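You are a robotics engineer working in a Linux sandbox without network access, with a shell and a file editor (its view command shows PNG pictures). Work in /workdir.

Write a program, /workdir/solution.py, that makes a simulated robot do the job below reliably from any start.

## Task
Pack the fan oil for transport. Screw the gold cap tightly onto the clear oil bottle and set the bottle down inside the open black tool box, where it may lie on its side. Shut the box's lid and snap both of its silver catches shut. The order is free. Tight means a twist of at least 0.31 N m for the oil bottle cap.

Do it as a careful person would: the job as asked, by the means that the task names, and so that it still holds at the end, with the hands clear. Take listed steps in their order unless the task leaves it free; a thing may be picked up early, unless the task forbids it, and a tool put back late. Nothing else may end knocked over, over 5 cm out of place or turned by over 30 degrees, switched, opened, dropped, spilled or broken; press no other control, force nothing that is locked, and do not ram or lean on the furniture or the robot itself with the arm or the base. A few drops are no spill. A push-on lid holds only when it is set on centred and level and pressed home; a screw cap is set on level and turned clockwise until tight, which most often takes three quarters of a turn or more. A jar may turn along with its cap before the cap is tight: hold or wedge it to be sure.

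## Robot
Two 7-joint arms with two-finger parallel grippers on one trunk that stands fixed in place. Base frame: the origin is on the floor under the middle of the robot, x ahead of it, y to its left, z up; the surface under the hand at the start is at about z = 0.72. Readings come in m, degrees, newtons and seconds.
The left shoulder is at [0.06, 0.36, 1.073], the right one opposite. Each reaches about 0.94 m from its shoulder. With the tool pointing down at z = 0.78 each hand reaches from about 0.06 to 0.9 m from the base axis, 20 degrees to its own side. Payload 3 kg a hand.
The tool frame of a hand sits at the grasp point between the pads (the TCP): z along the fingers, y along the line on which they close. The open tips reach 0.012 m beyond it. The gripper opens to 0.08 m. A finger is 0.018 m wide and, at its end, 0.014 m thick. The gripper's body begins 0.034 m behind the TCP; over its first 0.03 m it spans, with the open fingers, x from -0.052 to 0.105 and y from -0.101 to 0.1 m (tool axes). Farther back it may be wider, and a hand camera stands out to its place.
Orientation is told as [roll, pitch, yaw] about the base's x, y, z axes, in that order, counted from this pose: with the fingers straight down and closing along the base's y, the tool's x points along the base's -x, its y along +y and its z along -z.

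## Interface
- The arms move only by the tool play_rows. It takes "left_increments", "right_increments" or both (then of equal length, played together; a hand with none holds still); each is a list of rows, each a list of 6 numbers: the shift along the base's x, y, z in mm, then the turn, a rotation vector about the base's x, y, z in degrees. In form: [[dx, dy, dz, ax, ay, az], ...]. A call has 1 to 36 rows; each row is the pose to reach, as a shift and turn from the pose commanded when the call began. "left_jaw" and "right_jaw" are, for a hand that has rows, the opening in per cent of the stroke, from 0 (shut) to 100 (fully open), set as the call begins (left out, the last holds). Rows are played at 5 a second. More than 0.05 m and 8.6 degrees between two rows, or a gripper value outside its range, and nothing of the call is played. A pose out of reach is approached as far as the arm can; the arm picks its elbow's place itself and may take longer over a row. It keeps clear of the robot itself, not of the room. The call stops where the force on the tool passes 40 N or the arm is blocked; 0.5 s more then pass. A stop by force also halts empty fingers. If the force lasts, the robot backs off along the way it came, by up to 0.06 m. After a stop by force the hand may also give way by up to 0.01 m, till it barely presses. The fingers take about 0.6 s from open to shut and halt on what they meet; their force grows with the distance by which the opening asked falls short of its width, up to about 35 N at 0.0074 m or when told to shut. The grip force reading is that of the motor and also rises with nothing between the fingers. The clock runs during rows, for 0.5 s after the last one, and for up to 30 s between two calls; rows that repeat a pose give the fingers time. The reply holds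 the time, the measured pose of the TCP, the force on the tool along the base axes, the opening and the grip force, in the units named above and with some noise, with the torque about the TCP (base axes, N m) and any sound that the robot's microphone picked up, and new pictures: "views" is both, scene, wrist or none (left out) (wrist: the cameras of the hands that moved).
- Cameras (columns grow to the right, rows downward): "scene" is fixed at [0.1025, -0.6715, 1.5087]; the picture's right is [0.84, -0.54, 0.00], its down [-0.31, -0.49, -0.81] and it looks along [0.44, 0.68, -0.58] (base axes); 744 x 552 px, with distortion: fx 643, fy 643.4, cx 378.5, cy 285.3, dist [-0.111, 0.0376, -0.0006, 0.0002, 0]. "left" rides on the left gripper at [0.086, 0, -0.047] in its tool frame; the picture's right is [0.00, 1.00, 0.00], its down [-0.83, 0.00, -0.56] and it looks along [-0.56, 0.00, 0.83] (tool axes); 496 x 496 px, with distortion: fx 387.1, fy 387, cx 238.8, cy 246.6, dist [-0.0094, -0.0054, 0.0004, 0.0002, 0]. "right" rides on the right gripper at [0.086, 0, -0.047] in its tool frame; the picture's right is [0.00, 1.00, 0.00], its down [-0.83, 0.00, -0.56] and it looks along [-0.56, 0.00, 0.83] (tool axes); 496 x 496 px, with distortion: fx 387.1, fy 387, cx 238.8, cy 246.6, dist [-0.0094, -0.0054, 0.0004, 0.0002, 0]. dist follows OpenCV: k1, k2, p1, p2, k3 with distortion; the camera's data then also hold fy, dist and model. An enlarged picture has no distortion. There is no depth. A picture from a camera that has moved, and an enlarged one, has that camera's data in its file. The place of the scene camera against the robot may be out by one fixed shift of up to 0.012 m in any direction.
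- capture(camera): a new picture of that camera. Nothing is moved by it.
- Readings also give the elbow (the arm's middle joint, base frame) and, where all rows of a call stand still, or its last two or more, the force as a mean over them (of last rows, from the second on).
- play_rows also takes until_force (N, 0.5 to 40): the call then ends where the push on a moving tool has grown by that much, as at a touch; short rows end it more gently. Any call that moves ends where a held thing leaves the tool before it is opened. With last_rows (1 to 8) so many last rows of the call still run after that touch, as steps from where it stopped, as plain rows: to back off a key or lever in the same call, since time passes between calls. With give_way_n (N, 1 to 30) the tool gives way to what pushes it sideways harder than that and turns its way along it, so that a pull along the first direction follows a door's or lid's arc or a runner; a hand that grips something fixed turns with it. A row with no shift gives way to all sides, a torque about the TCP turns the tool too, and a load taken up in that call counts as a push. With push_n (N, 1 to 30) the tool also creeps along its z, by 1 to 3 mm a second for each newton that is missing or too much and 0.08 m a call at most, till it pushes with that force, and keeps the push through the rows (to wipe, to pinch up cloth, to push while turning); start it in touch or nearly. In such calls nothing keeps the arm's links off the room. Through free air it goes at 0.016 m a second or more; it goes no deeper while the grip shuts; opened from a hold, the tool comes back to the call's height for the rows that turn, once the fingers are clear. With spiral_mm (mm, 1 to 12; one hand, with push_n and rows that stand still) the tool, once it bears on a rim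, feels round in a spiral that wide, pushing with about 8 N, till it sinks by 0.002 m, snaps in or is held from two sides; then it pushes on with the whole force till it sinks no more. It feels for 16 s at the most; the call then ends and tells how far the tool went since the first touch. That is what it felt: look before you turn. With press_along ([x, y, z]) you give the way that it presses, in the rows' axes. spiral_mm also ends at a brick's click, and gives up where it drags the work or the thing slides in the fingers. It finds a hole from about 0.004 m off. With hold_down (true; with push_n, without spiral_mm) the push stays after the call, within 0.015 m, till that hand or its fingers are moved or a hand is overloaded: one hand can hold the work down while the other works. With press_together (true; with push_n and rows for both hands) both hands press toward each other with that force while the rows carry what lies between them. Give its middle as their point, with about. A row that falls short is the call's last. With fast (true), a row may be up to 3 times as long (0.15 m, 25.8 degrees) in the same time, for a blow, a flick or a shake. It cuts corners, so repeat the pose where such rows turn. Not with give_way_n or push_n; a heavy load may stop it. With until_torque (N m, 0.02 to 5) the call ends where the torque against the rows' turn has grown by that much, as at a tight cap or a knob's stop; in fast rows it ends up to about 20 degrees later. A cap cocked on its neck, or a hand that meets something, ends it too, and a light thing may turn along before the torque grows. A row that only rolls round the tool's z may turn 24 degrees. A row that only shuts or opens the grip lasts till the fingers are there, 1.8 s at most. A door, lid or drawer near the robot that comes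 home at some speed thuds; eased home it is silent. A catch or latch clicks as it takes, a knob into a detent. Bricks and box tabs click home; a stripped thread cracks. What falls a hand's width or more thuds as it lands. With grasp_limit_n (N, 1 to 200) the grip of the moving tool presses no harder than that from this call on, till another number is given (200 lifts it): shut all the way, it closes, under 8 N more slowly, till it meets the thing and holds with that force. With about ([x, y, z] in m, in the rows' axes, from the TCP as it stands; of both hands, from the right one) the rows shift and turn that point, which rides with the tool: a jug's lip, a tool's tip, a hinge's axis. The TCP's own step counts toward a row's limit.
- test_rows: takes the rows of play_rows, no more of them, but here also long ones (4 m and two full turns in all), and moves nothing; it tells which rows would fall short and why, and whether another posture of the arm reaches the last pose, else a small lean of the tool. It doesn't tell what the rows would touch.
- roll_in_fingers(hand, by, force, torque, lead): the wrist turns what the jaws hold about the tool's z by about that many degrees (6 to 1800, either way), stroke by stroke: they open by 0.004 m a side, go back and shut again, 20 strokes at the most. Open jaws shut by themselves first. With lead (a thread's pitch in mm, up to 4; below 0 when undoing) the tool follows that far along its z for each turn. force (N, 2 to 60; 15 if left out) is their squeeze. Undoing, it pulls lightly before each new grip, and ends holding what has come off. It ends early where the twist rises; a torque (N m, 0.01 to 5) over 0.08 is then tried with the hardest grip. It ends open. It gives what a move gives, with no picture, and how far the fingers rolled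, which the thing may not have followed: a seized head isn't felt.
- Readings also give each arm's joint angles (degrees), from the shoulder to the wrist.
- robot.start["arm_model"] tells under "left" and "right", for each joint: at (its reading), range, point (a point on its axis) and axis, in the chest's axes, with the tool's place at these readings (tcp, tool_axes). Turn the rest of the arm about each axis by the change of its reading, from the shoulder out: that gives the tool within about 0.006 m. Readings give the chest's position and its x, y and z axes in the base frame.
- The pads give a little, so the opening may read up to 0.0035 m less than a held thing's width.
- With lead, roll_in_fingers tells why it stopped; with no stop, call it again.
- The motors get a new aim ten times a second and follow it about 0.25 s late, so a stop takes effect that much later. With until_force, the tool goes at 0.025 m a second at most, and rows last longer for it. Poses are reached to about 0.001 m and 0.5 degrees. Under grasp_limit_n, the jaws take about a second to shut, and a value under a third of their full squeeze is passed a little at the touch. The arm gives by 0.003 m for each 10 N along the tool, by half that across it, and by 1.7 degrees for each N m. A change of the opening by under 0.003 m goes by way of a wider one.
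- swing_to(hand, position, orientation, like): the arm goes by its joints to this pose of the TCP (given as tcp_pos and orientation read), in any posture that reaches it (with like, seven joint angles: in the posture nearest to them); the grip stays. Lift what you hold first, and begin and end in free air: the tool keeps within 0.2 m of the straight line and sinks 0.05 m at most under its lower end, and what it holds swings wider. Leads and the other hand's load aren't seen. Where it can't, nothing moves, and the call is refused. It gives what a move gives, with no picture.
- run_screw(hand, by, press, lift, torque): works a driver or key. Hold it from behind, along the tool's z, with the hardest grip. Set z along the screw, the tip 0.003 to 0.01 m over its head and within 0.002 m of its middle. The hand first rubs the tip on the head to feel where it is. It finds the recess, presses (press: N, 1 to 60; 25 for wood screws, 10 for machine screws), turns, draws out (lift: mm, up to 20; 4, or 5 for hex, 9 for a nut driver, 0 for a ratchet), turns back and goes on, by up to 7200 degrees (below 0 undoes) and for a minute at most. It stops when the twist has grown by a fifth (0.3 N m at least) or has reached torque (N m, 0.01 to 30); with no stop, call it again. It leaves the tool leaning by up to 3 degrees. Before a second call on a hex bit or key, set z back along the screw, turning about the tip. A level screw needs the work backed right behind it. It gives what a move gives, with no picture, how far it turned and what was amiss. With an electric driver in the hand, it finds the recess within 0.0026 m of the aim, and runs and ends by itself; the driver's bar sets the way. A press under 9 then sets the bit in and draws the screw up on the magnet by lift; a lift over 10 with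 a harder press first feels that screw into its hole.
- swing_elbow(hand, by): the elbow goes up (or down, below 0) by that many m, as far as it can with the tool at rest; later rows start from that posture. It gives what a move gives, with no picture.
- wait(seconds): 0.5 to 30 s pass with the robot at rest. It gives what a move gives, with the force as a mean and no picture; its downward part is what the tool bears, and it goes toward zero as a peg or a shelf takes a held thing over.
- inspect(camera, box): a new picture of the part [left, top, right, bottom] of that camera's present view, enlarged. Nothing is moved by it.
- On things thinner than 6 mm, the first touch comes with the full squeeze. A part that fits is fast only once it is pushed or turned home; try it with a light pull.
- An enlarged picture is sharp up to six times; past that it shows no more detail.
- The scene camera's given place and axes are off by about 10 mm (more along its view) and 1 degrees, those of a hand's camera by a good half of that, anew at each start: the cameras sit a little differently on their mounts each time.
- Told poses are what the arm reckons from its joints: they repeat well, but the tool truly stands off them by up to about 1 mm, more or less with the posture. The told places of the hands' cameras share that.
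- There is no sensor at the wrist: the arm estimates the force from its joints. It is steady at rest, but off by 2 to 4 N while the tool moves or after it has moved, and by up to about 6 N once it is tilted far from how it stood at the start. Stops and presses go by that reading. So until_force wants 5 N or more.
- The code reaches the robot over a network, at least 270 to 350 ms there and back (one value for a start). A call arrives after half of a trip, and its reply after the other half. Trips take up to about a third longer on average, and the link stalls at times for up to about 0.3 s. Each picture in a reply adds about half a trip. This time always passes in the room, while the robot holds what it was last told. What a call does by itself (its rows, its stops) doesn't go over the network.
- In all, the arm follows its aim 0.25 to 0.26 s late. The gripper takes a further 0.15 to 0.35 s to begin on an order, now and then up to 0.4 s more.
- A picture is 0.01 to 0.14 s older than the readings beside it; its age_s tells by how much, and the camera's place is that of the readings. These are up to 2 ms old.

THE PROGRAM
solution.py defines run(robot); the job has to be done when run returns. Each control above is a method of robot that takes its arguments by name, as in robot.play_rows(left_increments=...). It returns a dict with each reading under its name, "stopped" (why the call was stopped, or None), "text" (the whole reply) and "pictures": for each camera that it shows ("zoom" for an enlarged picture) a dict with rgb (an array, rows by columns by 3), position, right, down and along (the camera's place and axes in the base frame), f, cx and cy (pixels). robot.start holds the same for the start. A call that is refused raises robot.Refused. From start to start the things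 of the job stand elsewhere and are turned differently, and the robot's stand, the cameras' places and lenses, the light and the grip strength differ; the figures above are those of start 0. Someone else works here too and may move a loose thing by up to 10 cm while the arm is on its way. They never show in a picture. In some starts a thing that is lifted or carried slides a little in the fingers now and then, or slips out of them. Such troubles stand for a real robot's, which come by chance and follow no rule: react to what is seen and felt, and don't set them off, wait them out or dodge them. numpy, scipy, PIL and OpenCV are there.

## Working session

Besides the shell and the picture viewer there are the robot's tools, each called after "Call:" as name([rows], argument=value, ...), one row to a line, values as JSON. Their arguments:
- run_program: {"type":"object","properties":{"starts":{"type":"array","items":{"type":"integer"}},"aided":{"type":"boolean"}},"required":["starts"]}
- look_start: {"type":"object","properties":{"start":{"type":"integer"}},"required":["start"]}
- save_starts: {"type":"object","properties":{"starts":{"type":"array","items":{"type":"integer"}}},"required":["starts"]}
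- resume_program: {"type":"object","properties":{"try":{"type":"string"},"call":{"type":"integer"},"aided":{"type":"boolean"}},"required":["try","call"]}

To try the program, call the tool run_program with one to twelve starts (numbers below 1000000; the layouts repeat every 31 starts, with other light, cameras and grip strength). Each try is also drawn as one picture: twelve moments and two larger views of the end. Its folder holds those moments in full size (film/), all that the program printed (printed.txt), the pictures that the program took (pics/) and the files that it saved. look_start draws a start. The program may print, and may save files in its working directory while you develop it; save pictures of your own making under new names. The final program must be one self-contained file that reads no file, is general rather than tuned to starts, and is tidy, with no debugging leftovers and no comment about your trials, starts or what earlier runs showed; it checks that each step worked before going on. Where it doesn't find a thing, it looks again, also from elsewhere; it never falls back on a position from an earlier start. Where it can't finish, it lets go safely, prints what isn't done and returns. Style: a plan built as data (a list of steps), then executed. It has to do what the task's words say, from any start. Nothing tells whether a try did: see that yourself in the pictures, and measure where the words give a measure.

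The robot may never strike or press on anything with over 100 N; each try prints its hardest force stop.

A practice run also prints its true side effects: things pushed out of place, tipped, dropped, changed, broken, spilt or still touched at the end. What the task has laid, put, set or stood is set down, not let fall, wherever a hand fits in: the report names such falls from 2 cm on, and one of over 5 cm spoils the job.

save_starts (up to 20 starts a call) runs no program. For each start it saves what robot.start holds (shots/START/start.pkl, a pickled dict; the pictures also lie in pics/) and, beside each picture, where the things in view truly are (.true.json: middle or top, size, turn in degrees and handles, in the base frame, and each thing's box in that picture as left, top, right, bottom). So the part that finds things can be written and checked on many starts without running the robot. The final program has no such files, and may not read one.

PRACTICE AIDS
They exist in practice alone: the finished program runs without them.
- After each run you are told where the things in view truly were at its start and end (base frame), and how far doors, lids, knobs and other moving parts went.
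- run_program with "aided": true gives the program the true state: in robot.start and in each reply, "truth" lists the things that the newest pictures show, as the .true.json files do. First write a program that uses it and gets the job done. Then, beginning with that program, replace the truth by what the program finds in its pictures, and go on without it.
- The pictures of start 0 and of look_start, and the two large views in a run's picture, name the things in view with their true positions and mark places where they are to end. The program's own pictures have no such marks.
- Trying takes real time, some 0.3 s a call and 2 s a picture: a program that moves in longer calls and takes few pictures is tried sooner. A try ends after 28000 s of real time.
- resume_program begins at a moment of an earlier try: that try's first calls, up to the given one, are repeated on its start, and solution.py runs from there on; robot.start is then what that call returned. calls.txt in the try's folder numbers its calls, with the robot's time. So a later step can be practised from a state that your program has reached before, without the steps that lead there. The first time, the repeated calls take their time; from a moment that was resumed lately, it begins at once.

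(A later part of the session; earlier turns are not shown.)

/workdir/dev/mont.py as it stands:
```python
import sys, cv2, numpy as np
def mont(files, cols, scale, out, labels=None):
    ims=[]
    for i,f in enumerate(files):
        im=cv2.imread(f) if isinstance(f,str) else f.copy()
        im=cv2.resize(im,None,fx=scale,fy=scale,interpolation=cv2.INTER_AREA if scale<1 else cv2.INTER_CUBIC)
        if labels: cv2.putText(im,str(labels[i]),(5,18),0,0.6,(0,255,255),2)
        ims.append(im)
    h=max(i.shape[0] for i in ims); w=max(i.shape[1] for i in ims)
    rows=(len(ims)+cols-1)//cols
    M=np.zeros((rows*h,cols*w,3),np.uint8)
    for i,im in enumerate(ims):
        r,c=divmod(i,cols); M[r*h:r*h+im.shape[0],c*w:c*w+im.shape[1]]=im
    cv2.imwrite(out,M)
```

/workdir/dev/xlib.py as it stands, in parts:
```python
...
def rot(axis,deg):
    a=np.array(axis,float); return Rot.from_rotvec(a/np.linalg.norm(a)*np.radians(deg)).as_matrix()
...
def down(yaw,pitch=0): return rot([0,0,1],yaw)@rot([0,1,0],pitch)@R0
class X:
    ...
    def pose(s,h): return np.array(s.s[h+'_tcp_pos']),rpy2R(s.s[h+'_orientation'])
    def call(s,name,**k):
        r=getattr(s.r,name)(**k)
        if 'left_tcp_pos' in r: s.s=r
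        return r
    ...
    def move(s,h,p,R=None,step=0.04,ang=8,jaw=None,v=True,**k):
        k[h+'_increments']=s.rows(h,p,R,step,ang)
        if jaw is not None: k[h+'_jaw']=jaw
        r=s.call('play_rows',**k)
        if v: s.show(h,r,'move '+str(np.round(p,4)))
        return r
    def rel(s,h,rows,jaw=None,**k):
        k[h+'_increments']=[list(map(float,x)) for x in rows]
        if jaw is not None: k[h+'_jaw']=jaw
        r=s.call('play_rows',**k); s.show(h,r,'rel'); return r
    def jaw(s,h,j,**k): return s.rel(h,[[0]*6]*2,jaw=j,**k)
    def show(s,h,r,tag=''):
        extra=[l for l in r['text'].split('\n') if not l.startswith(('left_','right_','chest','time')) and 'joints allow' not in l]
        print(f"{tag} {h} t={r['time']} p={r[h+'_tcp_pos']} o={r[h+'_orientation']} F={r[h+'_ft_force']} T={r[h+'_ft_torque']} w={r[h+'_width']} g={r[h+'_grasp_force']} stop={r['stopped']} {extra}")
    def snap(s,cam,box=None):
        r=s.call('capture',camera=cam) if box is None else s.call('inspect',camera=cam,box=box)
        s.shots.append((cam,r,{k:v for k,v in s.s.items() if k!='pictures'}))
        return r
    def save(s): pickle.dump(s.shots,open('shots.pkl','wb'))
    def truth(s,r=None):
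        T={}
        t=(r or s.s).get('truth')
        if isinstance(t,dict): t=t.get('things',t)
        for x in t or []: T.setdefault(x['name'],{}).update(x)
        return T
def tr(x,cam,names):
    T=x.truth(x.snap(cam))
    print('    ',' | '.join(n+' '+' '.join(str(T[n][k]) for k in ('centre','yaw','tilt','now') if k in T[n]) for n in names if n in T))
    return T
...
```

```bash
cd /workdir; cat $(ls -d runs/* | tail -1)/printed.txt | sed "s/stop=None \[\]//" | head -90
```

```text
rel left t=51.9 p=[0.5386, 0.3974, 0.965] o=[0.0, -0.1, -95.6] F=[-0.9, 0.9, -1.4] T=[0.02, -0.11, 0.02] w=0.0801 g=0.1 
swing left t=54.6 p=[0.5298, 0.3397, 0.9202] o=[-50.9, -89.9, -39.1] F=[-1.8, 2.5, -1.8] T=[0.32, -0.08, 0.37] w=0.0801 g=0.0 
move [0.593 0.189 1.15 ] right t=58.9 p=[0.5898, 0.1668, 1.1544] o=[0.0, 0.0, -0.1] F=[2.2, -0.7, 0.6] T=[0.08, 0.3, 0.05] w=0.0801 g=0.1 stop=None ['right hand out of reach, approached as far as the arm can: row 15 (row 15: the arm is stretched; short by 0.023 m and 0.0 degrees)']
move [0.593 0.189 0.9  ] right t=61.3 p=[0.5926, 0.1895, 0.9013] o=[0.0, -0.1, -0.1] F=[-0.4, -1.6, 0.1] T=[0.19, 0.04, -0.14] w=0.056 g=0.0 
move [0.593 0.189 0.849] right t=62.9 p=[0.5936, 0.1887, 0.8485] o=[0.0, 0.0, 0.4] F=[-0.8, -1.1, -0.3] T=[0.11, -0.18, 0.02] w=0.056 g=0.0 
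rel right t=64.7 p=[0.5934, 0.1885, 0.848] o=[0.0, 0.0, 0.4] F=[-0.7, -1.1, -0.5] T=[0.05, -0.16, 0.0] w=0.0241 g=30.4 
move [0.593 0.189 0.92 ] right t=66.3 p=[0.5929, 0.1886, 0.9194] o=[-0.1, 0.2, -0.1] F=[1.1, -0.5, -1.7] T=[0.18, 0.33, 0.03] w=0.0241 g=30.0 
move [0.53 0.15 0.92] right t=69.6 p=[0.5297, 0.1502, 0.9202] o=[0.3, 0.1, 89.6] F=[1.0, -2.2, -0.7] T=[0.39, 0.16, 0.04] w=0.0241 g=29.7 
move [0.53  0.23  0.845] left t=71.9 p=[0.5297, 0.2299, 0.8456] o=[157.4, -89.5, 112.9] F=[-1.3, 2.8, -0.3] T=[0.87, 0.04, 0.3] w=0.0801 g=0.1 
     oil bottle [0.529, 0.151, 0.859] -112.0 0 | oil bottle cap [0.529, 0.151, 0.917] 28.0 0
move [0.53  0.15  0.845] left t=74.4 p=[0.5297, 0.1501, 0.8446] o=[-27.5, -89.7, -62.7] F=[-2.1, 2.6, -0.5] T=[0.63, 0.34, 0.38] w=0.0801 g=0.0 
rel left t=76.4 p=[0.5294, 0.1504, 0.8445] o=[-24.3, -89.6, -65.9] F=[-3.5, 1.9, -0.8] T=[0.6, 0.28, 0.38] w=0.0374 g=30.1 
     oil bottle [0.53, 0.151, 0.859] -112.0 0 | oil bottle cap [0.529, 0.151, 0.917] 28.0 0
rel right t=79.2 p=[0.5298, 0.1505, 0.9202] o=[-0.1, -0.1, 80.1] F=[0.8, -1.2, -1.6] T=[0.27, 0.14, 0.22] w=0.0241 g=29.9 
       left [-2.5, 1.8, -0.8] [0.56, 0.12, 0.18]
     oil bottle [0.53, 0.151, 0.859] -113.0 0 | oil bottle cap [0.529, 0.151, 0.917] 18.0 0
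rel right t=81.6 p=[0.5303, 0.1512, 0.9205] o=[0.0, 0.1, 69.9] F=[1.0, -1.4, -1.0] T=[0.36, 0.05, 0.15] w=0.0241 g=29.7 
       left [-2.4, 1.8, -0.9] [0.61, 0.2, -0.03]
     oil bottle [0.53, 0.151, 0.859] -113.0 0 | oil bottle cap [0.529, 0.151, 0.917] 11.0 0
rel right t=83.9 p=[0.53, 0.1508, 0.9204] o=[-0.1, -0.2, 60.3] F=[1.2, -0.7, -0.1] T=[0.11, 0.18, 0.4] w=0.0238 g=29.9 
       left [-2.2, 3.2, -0.1] [0.77, 0.06, 0.06]
     oil bottle [0.53, 0.151, 0.859] -113.0 0 | oil bottle cap [0.529, 0.151, 0.917] 9.0 0
rel right t=86.2 p=[0.5299, 0.1507, 0.9203] o=[0.0, -0.3, 50.0] F=[1.0, -0.2, -0.1] T=[0.07, 0.29, 0.55] w=0.0238 g=30.4 
       left [-2.5, 3.4, -0.3] [0.75, 0.04, -0.05]
     oil bottle [0.529, 0.151, 0.859] -113.0 0 | oil bottle cap [0.529, 0.151, 0.917] 0.0 0
rel right t=88.5 p=[0.5304, 0.1508, 0.9203] o=[0.2, 0.0, 40.0] F=[1.4, -2.0, -0.8] T=[0.27, 0.1, 0.24] w=0.0241 g=30.0 
       left [-1.9, 2.7, -0.4] [0.71, 0.04, 0.09]
     oil bottle [0.53, 0.151, 0.859] -113.0 1 | oil bottle cap [0.529, 0.151, 0.917] 0.0 1
rel right t=90.8 p=[0.5304, 0.1507, 0.9203] o=[0.2, 0.1, 29.9] F=[-0.5, -0.4, 0.0] T=[0.01, 0.06, 0.32] w=0.0238 g=30.4 
       left [-1.3, 3.1, -0.2] [0.7, -0.01, 0.23]
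     oil bottle [0.53, 0.151, 0.859] -113.0 0 | oil bottle cap [0.529, 0.151, 0.917] 1.0 0
rel right t=93.2 p=[0.5305, 0.1507, 0.9203] o=[0.0, 0.0, 19.9] F=[1.3, -1.1, -0.3] T=[0.17, 0.25, 0.66] w=0.0241 g=30.0 
       left [-1.9, 2.7, -0.1] [0.68, -0.05, -0.14]
     oil bottle [0.53, 0.151, 0.859] -113.0 1 | oil bottle cap [0.529, 0.151, 0.917] 0.0 0
rel right t=95.5 p=[0.5305, 0.1507, 0.9204] o=[0.1, 0.1, 9.9] F=[0.3, -2.2, -0.4] T=[0.44, 0.0, 0.32] w=0.0241 g=29.6 
       left [-1.8, 3.1, -0.5] [0.65, -0.22, -0.13]
     oil bottle [0.529, 0.151, 0.859] -113.0 1 | oil bottle cap [0.529, 0.151, 0.917] 0.0 1
rel right t=97.8 p=[0.5303, 0.1509, 0.9204] o=[0.1, 0.0, 0.2] F=[0.5, -2.9, 0.7] T=[0.4, 0.16, 0.45] w=0.0238 g=30.3 
       left [-2.5, 2.4, -0.8] [0.6, -0.26, -0.15]
     oil bottle [0.529, 0.151, 0.859] -113.0 0 | oil bottle cap [0.529, 0.151, 0.917] 0.0 0
rel right t=100.1 p=[0.5301, 0.1509, 0.9206] o=[0.2, 0.0, -10.1] F=[0.4, -1.9, -0.6] T=[0.32, 0.05, 0.54] w=0.0241 g=30.2 
       left [-3.5, 2.3, -0.9] [0.66, -0.05, 0.14]
     oil bottle [0.53, 0.151, 0.859] -113.0 0 | oil bottle cap [0.529, 0.151, 0.917] 0.0 0
rel right t=102.4 p=[0.5301, 0.1508, 0.9205] o=[0.3, 0.0, -20.0] F=[1.4, -1.1, -0.4] T=[0.24, 0.04, 0.31] w=0.0241 g=30.2 
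       left [-2.7, 1.6, -1.0] [0.79, 0.09, 0.22]
     oil bottle [0.53, 0.151, 0.859] -113.0 0 | oil bottle cap [0.529, 0.151, 0.917] 0.0 0
rel right t=104.7 p=[0.5299, 0.1507, 0.9205] o=[0.3, -0.1, -29.7] F=[0.4, -0.6, -0.7] T=[0.07, 0.21, 0.59] w=0.0238 g=30.4 
       left [-2.2, 0.6, -0.9] [0.78, 0.05, -0.09]
     oil bottle [0.53, 0.151, 0.859] -114.0 0 | oil bottle cap [0.529, 0.151, 0.917] -1.0 0
```

```bash
cd /workdir; sed -n 20,32p runs/006_start21/calls.txt; cd dev; python3 -c "
from mont import *
import glob
f=sorted(glob.glob('../runs/006_start21/pics/*.png'))
print(f)
g=sorted(glob.glob('../runs/005_start21/pics/*.png'))
mont(g[3:6]+[x for x in f if '000' not in x][-15:-12],3,0.8,'m1.png')
"; cd ..; cat > dev/e3.py <<'E'
def run(robot):
    x=X(robot)
    def step(d,pic):
        r=x.call('play_rows',right_increments=[[0,0,0,0,0,d/2],[0,0,0,0,0,d],[0,0,0,0,0,d],[0,0,0,0,0,d]])
        print(r['right_orientation'][2],r['right_ft_torque'][2],r['left_ft_torque'][2],r['right_width'],[k for k in r if 'sound' in k])
        if pic: tr(x,'right',B)
    x.jaw('right',45)
    x.rel('right',[[0,0,0,0,0,6],[0,0,0,0,0,12],[0,0,0,0,0,18]])
    for k in range(6): step(-3,0)
    x.jaw('right',0)
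    for k in range(30): step(-3,k%3==2)
    x.jaw('right',45)
    for k in range(3): step(-3,0)
    r=x.call('roll_in_fingers',hand='right',by=120,force=60,torque=0.4,lead=3); x.show('right',r,'roll')
    tr(x,'right',B)
E
cat dev/xlib.py dev/e3.py > solution.py
```

```text
20 62.9 s play_rows
21 64.7 s play_rows
22 66.3 s play_rows
23 69.6 s play_rows
24 71.9 s play_rows
25 72.2 s capture
26 74.4 s play_rows
27 76.4 s play_rows
28 76.7 s capture
29 77.2 s capture
30 79.2 s play_rows
31 79.5 s capture
32 81.6 s play_rows
['../runs/006_start21/pics/034_left.png', '../runs/006_start21/pics/037_right.png', '../runs/006_start21/pics/038_scene.png', '../runs/006_start21/pics/040_right.png', '../runs/006_start21/pics/042_right.png', '../runs/006_start21/pics/045_right.png', '../runs/006_start21/pics/047_right.png', '../runs/006_start21/pics/049_right.png', '../runs/006_start21/pics/052_right.png', '../runs/006_start21/pics/054_right.png', '../runs/006_start21/pics/056_right.png', '../runs/006_start21/pics/059_right.png', '../runs/006_start21/pics/061_right.png', '../runs/006_start21/pics/064_right.png', '../runs/006_start21/pics/066_right.png']
```

View /workdir/dev/m1.png

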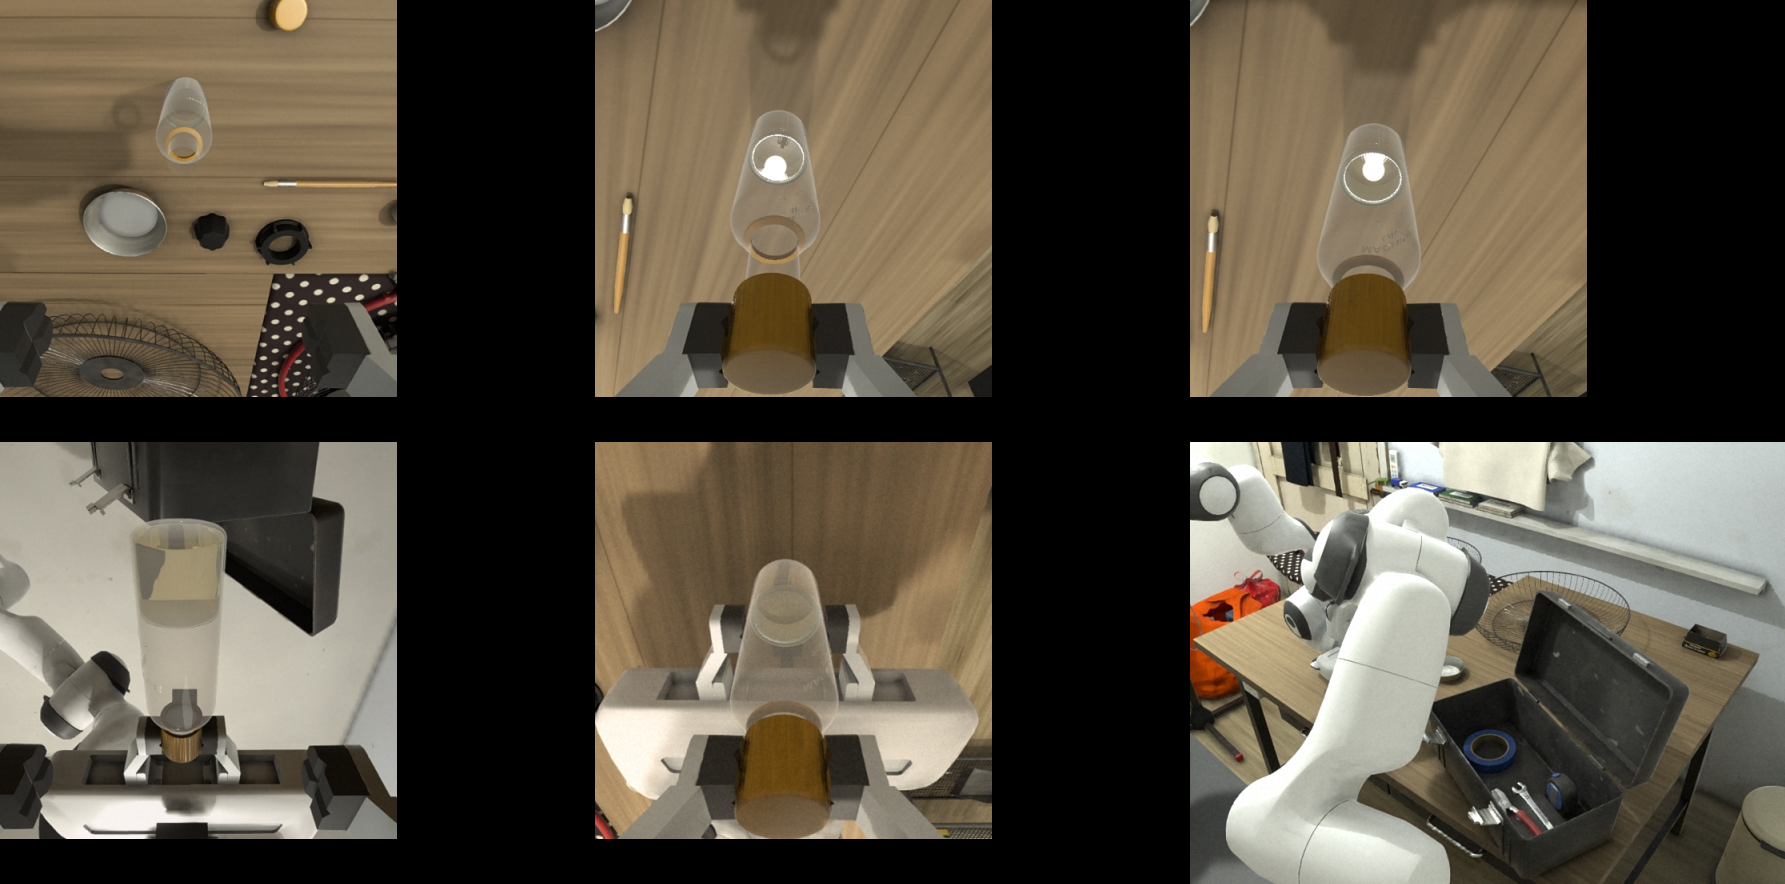

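```bash
cd /workdir; cat >> dev/e3.py <<'E'
    x.jaw('right',0)
    x.jaw('left',100)
    x.rel('left',[[0,20*i,3*i,0,0,0] for i in range(1,9)])
    C=np.array([0.5145,-0.267,0]); a=np.radians(-113); eu=np.array([np.cos(a),np.sin(a),0]); ev=np.cross(z,eu)
    p,R=x.pose('right')
    x.move('right',[p[0],p[1],1.0],down(-23))
    s=C-0.025*eu+0.055*ev
    x.move('right',s+z,down(-23))
    tr(x,'right',B)
    x.move('right',s+0.862*z,down(-23),step=0.015)
    x.rel('right',[[0,0,-2*i,0,0,0] for i in range(1,9)],until_force=6)
    x.jaw('right',60)
    tr(x,'right',B)
    x.move('right',s+1.1*z,down(-23))
    P=C+0.106*ev+0.844*z; f=-ev
    def lidpt(u,w,d):
        d=np.radians(d); return P+f*(u*np.cos(d)-w*np.sin(d))+z*(u*np.sin(d)+w*np.cos(d))
    x.snap('left');x.snap('scene',[330,170,650,500])
    x.move('left',P-0.30*eu+0.19*z+0.03*f,np.array([-z,np.cross(eu,-z),eu]).T)
    x.move('left',P-0.30*eu+0.15*z+0.03*f,rot(np.cross(eu,-z),30)@np.array([-z,np.cross(eu,-z),eu]).T)
    x.snap('left')
    x.save()
E
cat dev/xlib.py dev/e3.py > solution.py
```

```text
(no output)
```

Call:
resume_program(try="006_start21", call=27, aided=true)

```text
start 21: the program ran to its end; ended at 192 s after 71 calls; force stops 0; side effects: none; picture: runs/007_start21/film.png
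truly, at the start (base frame, m): oil bottle middle [0.592, 0.189, 0.786], turned -135.0 degrees; tool box top [0.515, -0.267, 0.724], turned -113.0 degrees; tool box lid middle [0.676, -0.335, 0.938], turned to 105.0 degrees (shut 0.0, open 105.0); right tool box catch middle [0.353, -0.321, 0.828], turned to 60.1 degrees (shut 0.0, open 100.0); left tool box catch middle [0.44, -0.114, 0.828], turned to 60.1 degrees (shut 0.0, open 100.0)
truly, at the end (base frame, m): oil bottle middle [0.576, -0.265, 0.79], turned -111.0 degrees; tool box top [0.515, -0.267, 0.724], turned -113.0 degrees; tool box lid middle [0.676, -0.335, 0.938], turned to 105.0 degrees (shut 0.0, open 105.0); right tool box catch middle [0.353, -0.321, 0.828], turned to 60.2 degrees (shut 0.0, open 100.0); left tool box catch middle [0.44, -0.114, 0.828], turned to 60.2 degrees (shut 0.0, open 100.0); oil bottle cap middle [0.576, -0.265, 0.848], turned 3.0 degrees; steel parts dish middle [0.73, 0.12, 0.733], turned -90.0 degrees; masking tape middle [0.558, -0.166, 0.736], turned 67.0 degrees; tool box middle [0.514, -0.267, 0.781], turned -113.0 degrees; spinner nut middle [0.75, 0.22, 0.733], turned -90.0 degrees; tape measure middle [0.535, -0.362, 0.757], turned 67.0 degrees; spanner middle [0.489, -0.343, 0.728], turned 67.0 degrees; pliers middle [0.45, -0.325, 0.732], turned 67.0 degrees; guard nut middle [0.77, 0.31, 0.728], turned -90.0 degrees; right table drawer middle [0.562, -0.198, 0.611], slid to 0.0 (shut 0.0, open 0.3)
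truly, parts that move: tool box lid turns from 0 (shut) to 105 (open) degrees: 105 at the start, 105 to 105 on the way, 105 at the end; right tool box catch turns from 0 (shut) to 100 (open) degrees: 60.1 at the start, 60.1 to 60.2 on the way, 60.2 at the end; left tool box catch turns from 0 (shut) to 100 (open) degrees: 60.1 at the start, 60.1 to 60.2 on the way, 60.2 at the end; left table drawer slides from 0 (shut) to 300 (open) mm: 0 at the start, 0 to 0 on the way, 0 at the end; right table drawer slides from 0 (shut) to 300 (open) mm: 0 at the start, 0 to 0 on the way, 0 at the end
02, 0.9209] o=[0.5, 0.0, -22.2] F=[1.0, 0.2, -1.2] T=[0.25, 0.21, 0.05] w=0.0378 g=0.0 stop=the twist at the wrist rose to the torque asked for ['fingers rolled: 1.0', 'strokes: 2', 'stopped: the twist at the wrist rose to the torque asked for']
     oil bottle [0.53, 0.151, 0.859] -110.0 0 | oil bottle cap [0.53, 0.15, 0.917] 4.0 0
rel right t=167.0 p=[0.5296, 0.1502, 0.9209] o=[0.5, 0.0, -22.1] F=[0.9, 0.5, -1.4] T=[0.14, 0.13, 0.12] w=0.0238 g=29.6 stop=None []
rel left t=169.1 p=[0.5305, 0.1504, 0.8447] o=[-25.3, -89.6, -64.9] F=[-2.3, 2.2, -2.0] T=[0.44, 0.09, 0.61] w=0.0794 g=0.0 stop=None []
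rel left t=171.6 p=[0.5303, 0.3105, 0.8687] o=[-22.5, -89.6, -67.7] F=[-0.9, 1.2, -1.1] T=[0.5, 0.03, 0.15] w=0.0794 g=0.0 stop=None []
move [0.5296 0.1502 1.    ] right t=172.8 p=[0.5293, 0.1501, 0.9998] o=[0.2, 0.1, -23.0] F=[1.3, -1.5, -0.6] T=[0.42, 0.24, 0.04] w=0.0238 g=30.0 stop=None []
move [ 0.5749 -0.2655  1.    ] right t=175.8 p=[0.575, -0.2663, 1.0007] o=[-0.1, -0.1, -22.9] F=[0.1, -1.6, -0.5] T=[0.48, 0.1, 0.06] w=0.0238 g=30.1 stop=None []
     oil bottle [0.576, -0.266, 0.938] -111.0 0 | oil bottle cap [0.576, -0.265, 0.996] 3.0 0
move [ 0.5749 -0.2655  0.862 ] right t=179.1 p=[0.5747, -0.2643, 0.8622] o=[-0.1, -0.2, -22.9] F=[-0.1, -1.9, -0.6] T=[0.4, 0.01, 0.03] w=0.0238 g=29.5 stop=None []
rel right t=181.3 p=[0.5751, -0.2646, 0.852] o=[-0.1, -0.2, -22.9] F=[0.1, -1.0, 1.6] T=[0.19, 0.15, -0.08] w=0.0238 g=30.0 stop=stopped in row 7 (right hand): the force on the tool changed by as much as was asked; the commanded pose now lies on the row's line, as far along as the tool got ["stopped in row 7 (right hand): the force on the tool changed by as much as was asked; the commanded pose now lies on the row's line, as far along as the tool got"]
rel right t=182.7 p=[0.5751, -0.2646, 0.852] o=[-0.1, -0.2, -22.9] F=[0.3, -1.2, 1.6] T=[0.23, 0.11, 0.09] w=0.0476 g=0.0 stop=None []
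     oil bottle [0.576, -0.265, 0.79] -111.0 0 | oil bottle cap [0.576, -0.265, 0.848] 3.0 0
move [ 0.5749 -0.2655  1.1   ] right t=185.4 p=[0.5735, -0.2655, 1.0999] o=[-0.2, 0.3, -23.4] F=[0.0, -0.8, -0.8] T=[0.02, -0.03, -0.19] w=0.0476 g=0.1 stop=None []
move [ 0.7017 -0.0205  1.034 ] left t=190.1 p=[0.7025, -0.0197, 1.0334] o=[77.0, -90.0, 170.1] F=[-3.1, 2.3, -1.1] T=[0.57, 0.24, 0.61] w=0.0794 g=0.1 stop=None []
move [ 0.7017 -0.0205  0.994 ] left t=191.8 p=[0.7015, -0.0196, 0.994] o=[0.1, -59.9, -113.0] F=[-1.2, 1.2, -0.5] T=[0.44, 0.11, 0.24] w=0.0794 g=0.1 stop=None []
```

```bash
cd /workdir; cat $(ls -d runs/* | tail -1)/printed.txt | sed "s/stop=None \[\]//; s/oil bottle//g" | head -58; ls $(ls -d runs/* | tail -1)/pics/*.png | tail -5
```

```text
rel right t=78.0 p=[0.5297, 0.1505, 0.9201] o=[-0.1, -0.1, 90.0] F=[1.3, -1.1, 0.0] T=[0.3, 0.16, -0.03] w=0.036 g=0.1 
rel right t=79.4 p=[0.5298, 0.1502, 0.9203] o=[-0.1, 0.0, 108.0] F=[0.0, -0.1, -0.3] T=[-0.04, 0.19, -0.16] w=0.036 g=0.0 
105.0 0.19 0.44 0.036 []
101.8 -0.12 0.38 0.036 []
98.7 0.03 0.44 0.036 []
95.8 -0.17 0.44 0.036 []
93.1 -0.03 0.44 0.036 []
89.9 -0.09 0.42 0.036 []
rel right t=90.8 p=[0.5299, 0.1507, 0.9207] o=[0.0, -0.1, 89.9] F=[0.6, -1.9, -0.6] T=[0.25, 0.08, -0.1] w=0.0241 g=30.0 
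87.1 -0.02 0.28 0.0241 []
84.3 0.16 0.2 0.0241 []
81.3 0.31 0.12 0.0241 []
      [0.53, 0.151, 0.859] -112.0 0 |  cap [0.529, 0.151, 0.917] 19.0 0
78.7 0.28 0.06 0.0241 []
75.4 0.17 0.06 0.0241 []
72.8 0.31 0.04 0.0241 []
      [0.53, 0.151, 0.859] -113.0 0 |  cap [0.529, 0.151, 0.917] 11.0 0
69.7 0.34 0.19 0.0241 []
66.7 0.21 0.23 0.0238 []
63.8 0.15 0.15 0.0238 []
      [0.53, 0.151, 0.859] -113.0 0 |  cap [0.529, 0.151, 0.917] 11.0 0
60.8 0.29 0.1 0.0238 []
57.9 0.52 0.03 0.0238 []
55.0 0.63 0.04 0.0238 []
      [0.53, 0.151, 0.859] -113.0 0 |  cap [0.529, 0.151, 0.917] 4.0 0
52.1 0.49 -0.04 0.0238 []
49.0 0.59 -0.12 0.0238 []
45.9 0.69 -0.09 0.0241 []
      [0.53, 0.151, 0.859] -113.0 0 |  cap [0.529, 0.151, 0.917] 0.0 0
42.8 0.45 -0.05 0.0241 []
39.7 0.38 0.01 0.0241 []
36.6 0.56 0.08 0.0241 []
      [0.53, 0.151, 0.859] -113.0 0 |  cap [0.529, 0.151, 0.917] 0.0 0
33.5 0.45 0.11 0.0241 []
30.5 0.45 0.23 0.0238 []
27.5 0.32 0.1 0.0238 []
      [0.53, 0.151, 0.859] -113.0 0 |  cap [0.529, 0.151, 0.917] 1.0 1
24.8 0.62 -0.12 0.0238 []
22.2 0.59 -0.08 0.0238 []
19.0 0.67 -0.05 0.0241 []
      [0.53, 0.151, 0.859] -113.0 0 |  cap [0.53, 0.151, 0.917] 0.0 0
15.9 0.37 -0.03 0.0241 []
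12.6 0.44 0.1 0.0241 []
9.6 0.49 0.15 0.0241 []
      [0.53, 0.151, 0.859] -113.0 0 |  cap [0.529, 0.151, 0.917] 0.0 0
6.4 0.3 0.29 0.0241 []
3.4 0.32 0.26 0.0238 []
0.7 0.47 -0.02 0.0238 []
      [0.529, 0.151, 0.859] -113.0 0 |  cap [0.529, 0.151, 0.917] 0.0 0
rel right t=146.3 p=[0.5301, 0.1505, 0.9205] o=[0.2, -0.2, -0.3] F=[0.5, -0.5, 0.1] T=[0.14, 0.09, 0.05] w=0.0357 g=0.1 
-3.0 -0.12 0.42 0.0357 []
-6.1 0.01 0.35 0.0357 []
-9.2 -0.23 0.36 0.0357 []
roll right t=164.9 p=[0.5296, 0.1502, 0.9209] o=[0.5, 0.0, -22.2] F=[1.0, 0.2, -1.2] T=[0.25, 0.21, 0.05] w=0.0378 g=0.0 stop=the twist at the wrist rose to the torque asked for ['fingers rolled: 1.0', 'strokes: 2', 'stopped: the twist at the wrist rose to the torque asked for']
      [0.53, 0.151, 0.859] -110.0 0 |  cap [0.53, 0.15, 0.917] 4.0 0
rel right t=167.0 p=[0.5296, 0.1502, 0.9209] o=[0.5, 0.0, -22.1] F=[0.9, 0.5, -1.4] T=[0.14, 0.13, 0.12] w=0.0238 g=29.6 
rel left t=169.1 p=[0.5305, 0.1504, 0.8447] o=[-25.3, -89.6, -64.9] F=[-2.3, 2.2, -2.0] T=[0.44, 0.09, 0.61] w=0.0794 g=0.0 
rel left t=171.6 p=[0.5303, 0.3105, 0.8687] o=[-22.5, -89.6, -67.7] F=[-0.9, 1.2, -1.1] T=[0.5, 0.03, 0.15] w=0.0794 g=0.0 
runs/007_start21/pics/112_right.png
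runs/007_start21/pics/116_right.png
runs/007_start21/pics/119_left.png
runs/007_start21/pics/120_zoom.png
runs/007_start21/pics/123_left.png
```

```bash
cd /workdir/dev; cat > vis0.py <<'E'
import numpy as np, cv2
def proj(pic,P):
    P=np.asarray(P,float); d=P-pic['position']; zc=d@pic['along']; x=d@pic['right']/zc; y=d@pic['down']/zc
    k=pic.get('dist')
    if k is not None:
        r2=x*x+y*y; g=1+k[0]*r2+k[1]*r2*r2
        x,y=x*g+2*k[2]*x*y+k[3]*(r2+2*x*x),y*g+k[2]*(r2+2*y*y)+2*k[3]*x*y
    return np.stack([pic['cx']+pic['f']*x,pic['cy']+pic.get('fy',pic['f'])*y],-1)
E
python3 -c "
from mont import *; from vis0 import *
import pickle
sh=pickle.load(open('../runs/007_start21/shots.pkl','rb'))
z=np.array([0,0,1.]);C=np.array([0.5145,-0.267,0]); a=np.radians(-113); eu=np.array([np.cos(a),np.sin(a),0]); ev=np.cross(z,eu)
P=C+0.106*ev+0.844*z; f=-ev
def lidpt(u,w,d=105):
    d=np.radians(d); return P+f*(u*np.cos(d)-w*np.sin(d))+z*(u*np.sin(d)+w*np.cos(d))
ims=[]
for c,r,st in sh[-5:]:
    pic=list(r['pictures'].values())[0]; im=pic['rgb'][:,:,::-1].copy(); im=(255*(im/255.)**0.7).astype(np.uint8)
    print({k:v for k,v in pic.items() if k!='rgb'}) if 'zoom' in r['pictures'] else 0
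    for s in (-0.2,0.2):
        cv2.polylines(im,[proj(pic,[lidpt(u,w)+s*eu for u,w in ((0,0),(.211,0),(.211,.045),(0,.045))]).round().astype(int)],True,(0,255,0),1)
    ims.append(im)
mont([ims[0]]+ims[2:],2,1,'m1.png')
"
```

```text
{'position': array([-0.099 , -0.7132,  1.5394]), 'right': array([ 0.6343, -0.7731,  0.    ]), 'down': array([-0.4527, -0.3714, -0.8106]), 'along': array([ 0.6267,  0.5142, -0.5856]), 'f': 1109.3, 'cx': 184.2, 'cy': 191.5, 'age_s': 0.069}
```

View /workdir/dev/m1.png

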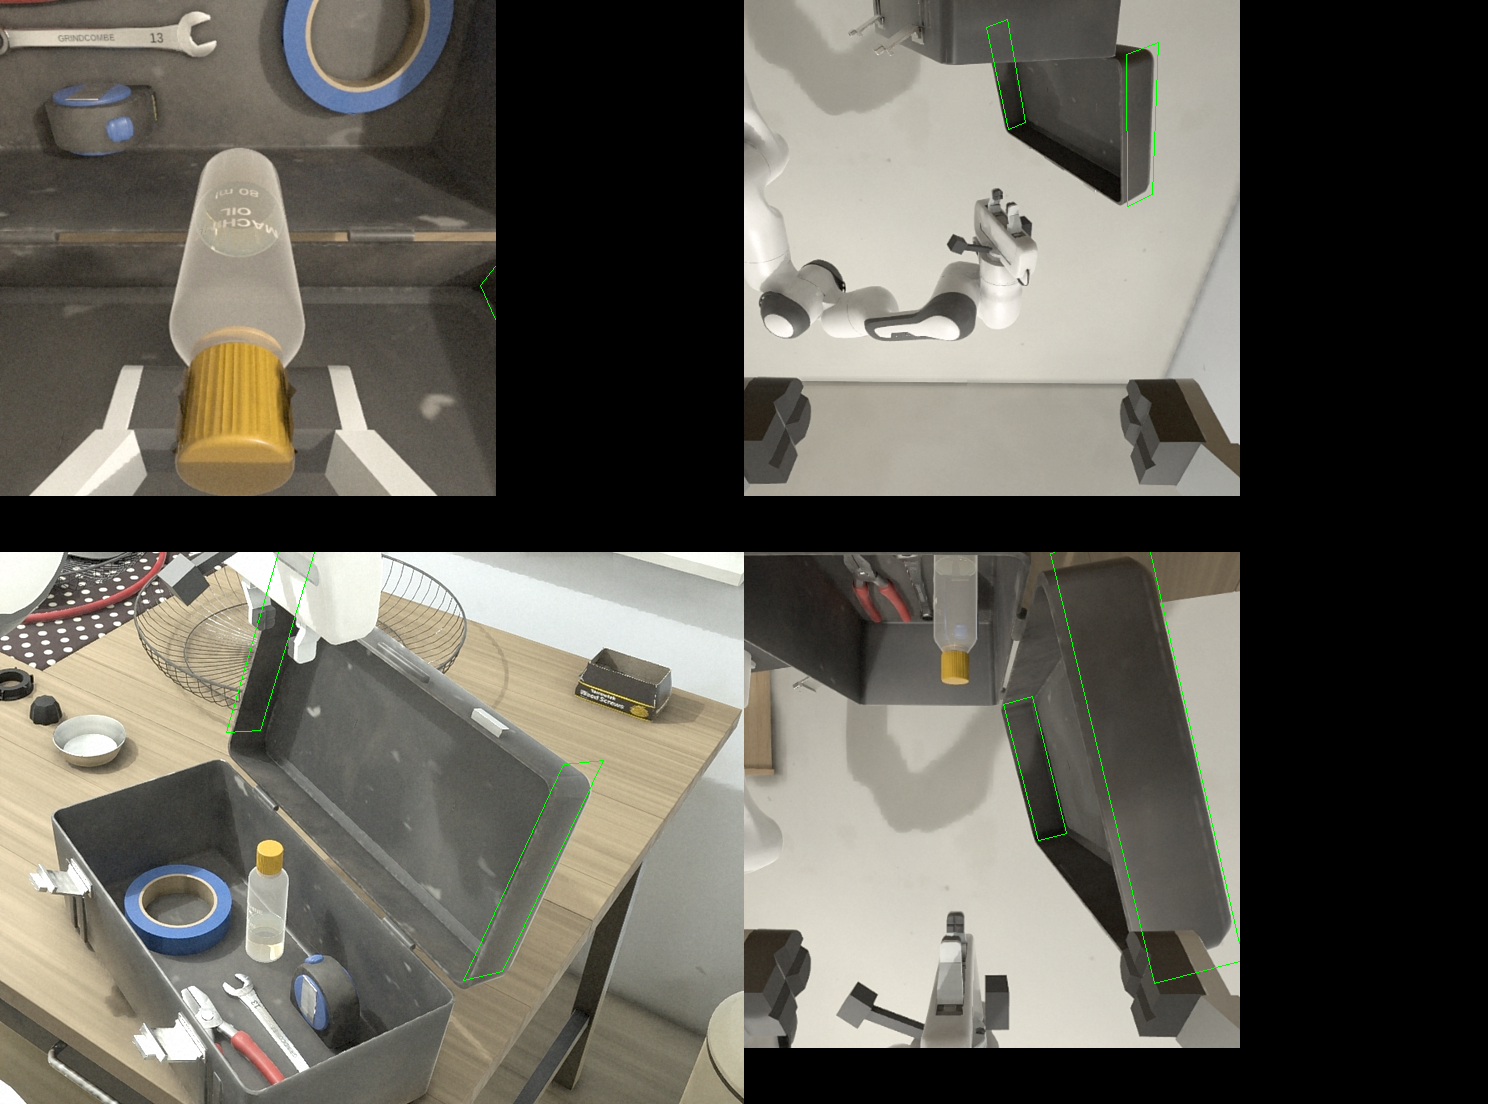

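```bash
cd /workdir; tail -2 runs/007_start21/calls.txt; python3 - <<'E'
s=open('dev/xlib.py').read()
i=s.index("        print(f\"{tag}"); j=s.index("\n",i)
s=s[:i]+"        print(f\"{h[0]} p={r[h+'_tcp_pos']} o={r[h+'_orientation']} F={r[h+'_ft_force']} w={r[h+'_width']} {[e[:90] for e in extra] or ''}\",[(k,r[k]) for k in r if 'sound' in k or 'heard' in k] or '')"+s[j:]
open('dev/xlib.py','w').write(s)
E
cat > dev/e3.py <<'E'
def run(robot):
    x=X(robot)
    C=np.array([0.5145,-0.267,0]); a=np.radians(-113); eu=np.array([np.cos(a),np.sin(a),0]); ev=np.cross(z,eu)
    P=C+0.106*ev+0.844*z; f=-ev
    def lidpt(u,w,d):
        d=np.radians(d); return P+f*(u*np.cos(d)-w*np.sin(d))+z*(u*np.sin(d)+w*np.cos(d))
    L=['tool box lid','left tool box catch','right tool box catch','oil bottle']
    x.move('left',C-0.36*eu+0.95*z+0.13*f,rot(np.cross(eu,-z),40)@np.array([-z,np.cross(eu,-z),eu]).T)
    tip=lambda d: lidpt(0.19,0.045,d)+0.012*z-0.009*f
    R=down(-23)
    x.move('right',tip(112)+0.09*z,R,jaw=0)
    x.move('right',tip(112),R,step=0.015)
    for d in (104,98,90,80,70,60,50,40,30,20,12,6,3):
        x.move('right',tip(d),R,step=0.008)
        if d in (98,70,40,20,12,3): tr(x,'left',L[:1])
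    x.rel('right',[[0,0,-2*i,0,0,0] for i in range(1,12)],until_force=15)
    tr(x,'left',L)
    x.rel('right',[[0,0,20*i,0,0,0] for i in range(1,4)])
    T=tr(x,'left',L)
    K=np.array(T['left tool box catch']['pivot'])
    pt=lambda d,h: K+(d+0.009)*f+h*z
    x.move('right',pt(0.06,0.14),R)
    tr(x,'right',L)
    x.move('right',pt(0.06,-0.012),R,step=0.02)
    for d,h in ((0.05,-0.012),(0.045,0.008),(0.040,0.019),(0.034,0.028),(0.028,0.034),(0.024,0.038),(0.021,0.04),(0.018,0.04),(0.016,0.04),(0.014,0.04),(0.012,0.04),(0.010,0.04),(0.008,0.04)):
        x.move('right',pt(d,h),R,step=0.005)
        T=x.truth(x.snap('left',[150,100,350,300])); print(d,T['left tool box catch']['now'],T['left tool box catch']['pivot'],T['tool box lid']['now'])
    x.move('right',pt(0.03,0.04),R)
    x.move('right',pt(0.03,0.14),R)
    tr(x,'right',L)
    x.save()
E
cat dev/xlib.py dev/e3.py > solution.py
```

```text
97 191.8 s play_rows
98 192.1 s capture
```

Call:
resume_program(try="007_start21", call=97, aided=true)

```text
start 21: the program ran to its end; ended at 257 s after 58 calls; force stops 0; side effects: none; picture: runs/008_start21/film.png
truly, at the start (base frame, m): oil bottle middle [0.592, 0.189, 0.786], turned -135.0 degrees; tool box top [0.515, -0.267, 0.724], turned -113.0 degrees; tool box lid middle [0.676, -0.335, 0.938], turned to 105.0 degrees (shut 0.0, open 105.0); right tool box catch middle [0.353, -0.321, 0.828], turned to 60.1 degrees (shut 0.0, open 100.0); left tool box catch middle [0.44, -0.114, 0.828], turned to 60.1 degrees (shut 0.0, open 100.0)
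truly, at the end (base frame, m): tool box lid middle [0.515, -0.267, 0.887], turned to -0.0 degrees (shut 0.0, open 105.0); right tool box catch middle [0.355, -0.32, 0.828], turned to 60.5 degrees (shut 0.0, open 100.0); left tool box catch middle [0.457, -0.12, 0.843], turned to 0.0 degrees (shut 0.0, open 100.0); tool box middle [0.516, -0.267, 0.781], turned -113.0 degrees; steel parts dish middle [0.73, 0.12, 0.733], turned -90.0 degrees; tape measure middle [0.536, -0.363, 0.757], turned 67.0 degrees; grease brush middle [0.684, 0.35, 0.724], turned -90.0 degrees; left table drawer middle [0.562, 0.257, 0.611], slid to 0.0 (shut 0.0, open 0.3); right table drawer middle [0.562, -0.198, 0.611], slid to 0.0 (shut 0.0, open 0.3)
truly, parts that move: tool box lid turns from 0 (shut) to 105 (open) degrees: 105 at the start, -0 to 105 on the way, -0 at the end; right tool box catch turns from 0 (shut) to 100 (open) degrees: 60.1 at the start, 60.1 to 60.5 on the way, 60.5 at the end; left tool box catch turns from 0 (shut) to 100 (open) degrees: 60.1 at the start, -0 to 60.3 on the way, 0 at the end; left table drawer slides from 0 (shut) to 300 (open) mm: 0 at the start, 0 to 0 on the way, 0 at the end; right table drawer slides from 0 (shut) to 300 (open) mm: 0 at the start, 0 to 0 on the way, 0 at the end
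x catch [0.353, -0.321, 0.828] 60.3 | oil bottle [0.576, -0.265, 0.79] -111.0 0
r p=[0.4476, -0.2393, 0.9718] o=[0.0, 0.0, -23.0] F=[0.1, -0.9, -0.9] w=0.0  
     tool box lid [0.513, -0.266, 0.887] -0.0 | left tool box catch [0.44, -0.114, 0.828] 60.3 | right tool box catch [0.353, -0.321, 0.828] 60.3 | oil bottle [0.576, -0.265, 0.79] -111.0 0
r p=[0.3951, -0.0951, 0.9628] o=[0.0, -0.1, -23.0] F=[-0.6, -1.3, -0.4] w=0.0  
     tool box lid [0.513, -0.266, 0.887] -0.0 | left tool box catch [0.44, -0.114, 0.828] 60.3 | right tool box catch [0.353, -0.321, 0.828] 60.3
r p=[0.3954, -0.0951, 0.8109] o=[0.0, -0.1, -23.0] F=[0.6, -1.7, 1.1] w=0.0  
r p=[0.4053, -0.0982, 0.811] o=[0.0, 0.0, -23.0] F=[-0.6, 0.1, 0.4] w=0.0  
0.05 60.3 [0.459, -0.122, 0.823] -0.0
r p=[0.4091, -0.1017, 0.8314] o=[0.0, -0.1, -23.0] F=[0.5, -0.4, -1.3] w=0.0  
0.045 49.6 [0.459, -0.122, 0.823] -0.0
r p=[0.4142, -0.1026, 0.8417] o=[0.0, -0.1, -23.0] F=[0.0, -0.1, -0.1] w=0.0  
0.04 38.3 [0.459, -0.122, 0.823] -0.0
r p=[0.4193, -0.1051, 0.8515] o=[0.3, 0.4, -23.0] F=[0.3, -2.0, -1.4] w=0.0  
0.034 28.8 [0.459, -0.122, 0.823] -0.0
r p=[0.4252, -0.1075, 0.8575] o=[0.0, -0.1, -23.0] F=[-0.1, -1.4, 0.7] w=0.0  
0.028 22.6 [0.461, -0.122, 0.823] -0.0
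r p=[0.4287, -0.1093, 0.8604] o=[0.0, 0.0, -23.0] F=[1.3, -1.4, -1.1] w=0.0  
0.024 16.8 [0.461, -0.122, 0.823] -0.0
r p=[0.431, -0.1105, 0.8628] o=[0.0, -0.1, -23.0] F=[-0.7, -0.6, -0.4] w=0.0  
0.021 13.6 [0.461, -0.122, 0.823] -0.0
r p=[0.4335, -0.1115, 0.8627] o=[0.0, 0.0, -23.0] F=[0.3, -0.1, 0.1] w=0.0 ['heard: click'] [('heard', 'click')]
0.018 0.1 [0.461, -0.122, 0.823] -0.0
r p=[0.4367, -0.1116, 0.8638] o=[0.0, 0.0, -23.0] F=[0.3, -0.5, -0.7] w=0.0  
0.016 0.1 [0.461, -0.122, 0.823] -0.0
r p=[0.4379, -0.1133, 0.8628] o=[0.0, 0.0, -23.0] F=[-0.3, -0.1, 0.5] w=0.0  
0.014 0.1 [0.461, -0.122, 0.823] -0.0
r p=[0.4392, -0.1141, 0.8628] o=[0.0, 0.0, -23.0] F=[0.0, -1.5, 0.3] w=0.0  
0.012 0.1 [0.461, -0.122, 0.823] -0.0
r p=[0.4409, -0.1141, 0.8631] o=[0.0, -0.1, -23.0] F=[-3.2, 0.0, 0.7] w=0.0  
0.01 -0.0 [0.461, -0.122, 0.823] -0.0
r p=[0.4423, -0.1144, 0.8634] o=[0.0, -0.1, -22.9] F=[-4.0, 2.4, 0.2] w=0.0  
0.008 -0.0 [0.462, -0.122, 0.823] -0.0
r p=[0.4256, -0.1092, 0.8628] o=[-0.2, 0.3, -23.1] F=[1.3, -1.8, 0.7] w=0.0  
r p=[0.4227, -0.105, 0.9625] o=[0.1, 0.2, -23.0] F=[0.8, -0.9, 0.0] w=0.0  
     tool box lid [0.515, -0.267, 0.887] -0.0 | left tool box catch [0.457, -0.12, 0.843] 0.0 | right tool box catch [0.355, -0.32, 0.828] 60.5
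```

```bash
cd /workdir; cat $(ls -d runs/* | tail -1)/printed.txt | sed "s/tool box //g" | head -34
```

```text
l p=[0.535, 0.1134, 0.9507] o=[0.0, -50.0, -113.3] F=[-0.5, 1.9, -1.1] w=0.0794  
r p=[0.7251, -0.3564, 1.1063] o=[0.3, -0.1, -22.7] F=[0.6, -0.1, -0.4] w=0.0  
r p=[0.7236, -0.3558, 1.0148] o=[0.0, 0.1, -23.1] F=[0.0, -1.3, 1.1] w=0.0  
r p=[0.7038, -0.3471, 1.0289] o=[0.0, 0.0, -23.0] F=[2.0, -1.7, 0.2] w=0.0  
r p=[0.6851, -0.3395, 1.0377] o=[0.0, 0.0, -23.0] F=[1.7, -1.5, -1.0] w=0.0  
     lid [0.658, -0.327, 0.949] 94.1
r p=[0.662, -0.3296, 1.0465] o=[0.0, 0.0, -23.1] F=[1.0, -2.2, -0.4] w=0.0  
r p=[0.6311, -0.3165, 1.051] o=[0.0, 0.0, -23.1] F=[1.5, -0.8, 0.5] w=0.0  
r p=[0.5983, -0.3026, 1.0494] o=[0.0, 0.0, -23.1] F=[0.1, -1.1, -0.7] w=0.0  
     lid [0.544, -0.279, 0.933] 28.7
r p=[0.5694, -0.2903, 1.043] o=[0.0, 0.0, -23.1] F=[-0.3, 0.2, 0.4] w=0.0 ['heard: thud'] [('heard', 'thud')]
r p=[0.5395, -0.2779, 1.0305] o=[0.0, 0.0, -22.6] F=[1.1, -1.2, -0.8] w=0.0  
r p=[0.5136, -0.2662, 1.0132] o=[0.0, 0.0, -23.1] F=[1.0, -1.1, -0.1] w=0.0  
     lid [0.513, -0.266, 0.887] -0.0
r p=[0.4882, -0.2564, 0.9897] o=[0.0, 0.0, -23.1] F=[1.3, -1.5, 0.2] w=0.0  
r p=[0.4708, -0.2487, 0.9635] o=[0.0, 0.1, -23.1] F=[1.1, -0.3, -0.4] w=0.0  
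     lid [0.513, -0.266, 0.887] -0.0
r p=[0.458, -0.2425, 0.9391] o=[-0.2, -0.2, -22.7] F=[0.8, -0.3, -0.4] w=0.0  
     lid [0.513, -0.266, 0.887] -0.0
r p=[0.4511, -0.2392, 0.9212] o=[0.0, 0.1, -23.1] F=[0.0, -2.0, 0.7] w=0.0  
r p=[0.4483, -0.2391, 0.912] o=[0.0, 0.0, -23.1] F=[-1.8, -2.2, 5.7] w=0.0  
     lid [0.513, -0.266, 0.887] -0.0
r p=[0.4481, -0.239, 0.9121] o=[-0.1, 0.1, -23.1] F=[0.8, -1.0, 1.6] w=0.0 ['stopped in row 4 (right hand): the force on the tool changed by as much as was asked; the '] 
     lid [0.513, -0.266, 0.887] -0.0 | left catch [0.44, -0.114, 0.828] 60.3 | right catch [0.353, -0.321, 0.828] 60.3 | oil bottle [0.576, -0.265, 0.79] -111.0 0
r p=[0.4476, -0.2393, 0.9718] o=[0.0, 0.0, -23.0] F=[0.1, -0.9, -0.9] w=0.0  
     lid [0.513, -0.266, 0.887] -0.0 | left catch [0.44, -0.114, 0.828] 60.3 | right catch [0.353, -0.321, 0.828] 60.3 | oil bottle [0.576, -0.265, 0.79] -111.0 0
r p=[0.3951, -0.0951, 0.9628] o=[0.0, -0.1, -23.0] F=[-0.6, -1.3, -0.4] w=0.0  
     lid [0.513, -0.266, 0.887] -0.0 | left catch [0.44, -0.114, 0.828] 60.3 | right catch [0.353, -0.321, 0.828] 60.3
r p=[0.3954, -0.0951, 0.8109] o=[0.0, -0.1, -23.0] F=[0.6, -1.7, 1.1] w=0.0  
r p=[0.4053, -0.0982, 0.811] o=[0.0, 0.0, -23.0] F=[-0.6, 0.1, 0.4] w=0.0  
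0.05 60.3 [0.459, -0.122, 0.823] -0.0
r p=[0.4091, -0.1017, 0.8314] o=[0.0, -0.1, -23.0] F=[0.5, -0.4, -1.3] w=0.0  
0.045 49.6 [0.459, -0.122, 0.823] -0.0
r p=[0.4142, -0.1026, 0.8417] o=[0.0, -0.1, -23.0] F=[0.0, -0.1, -0.1] w=0.0  
```

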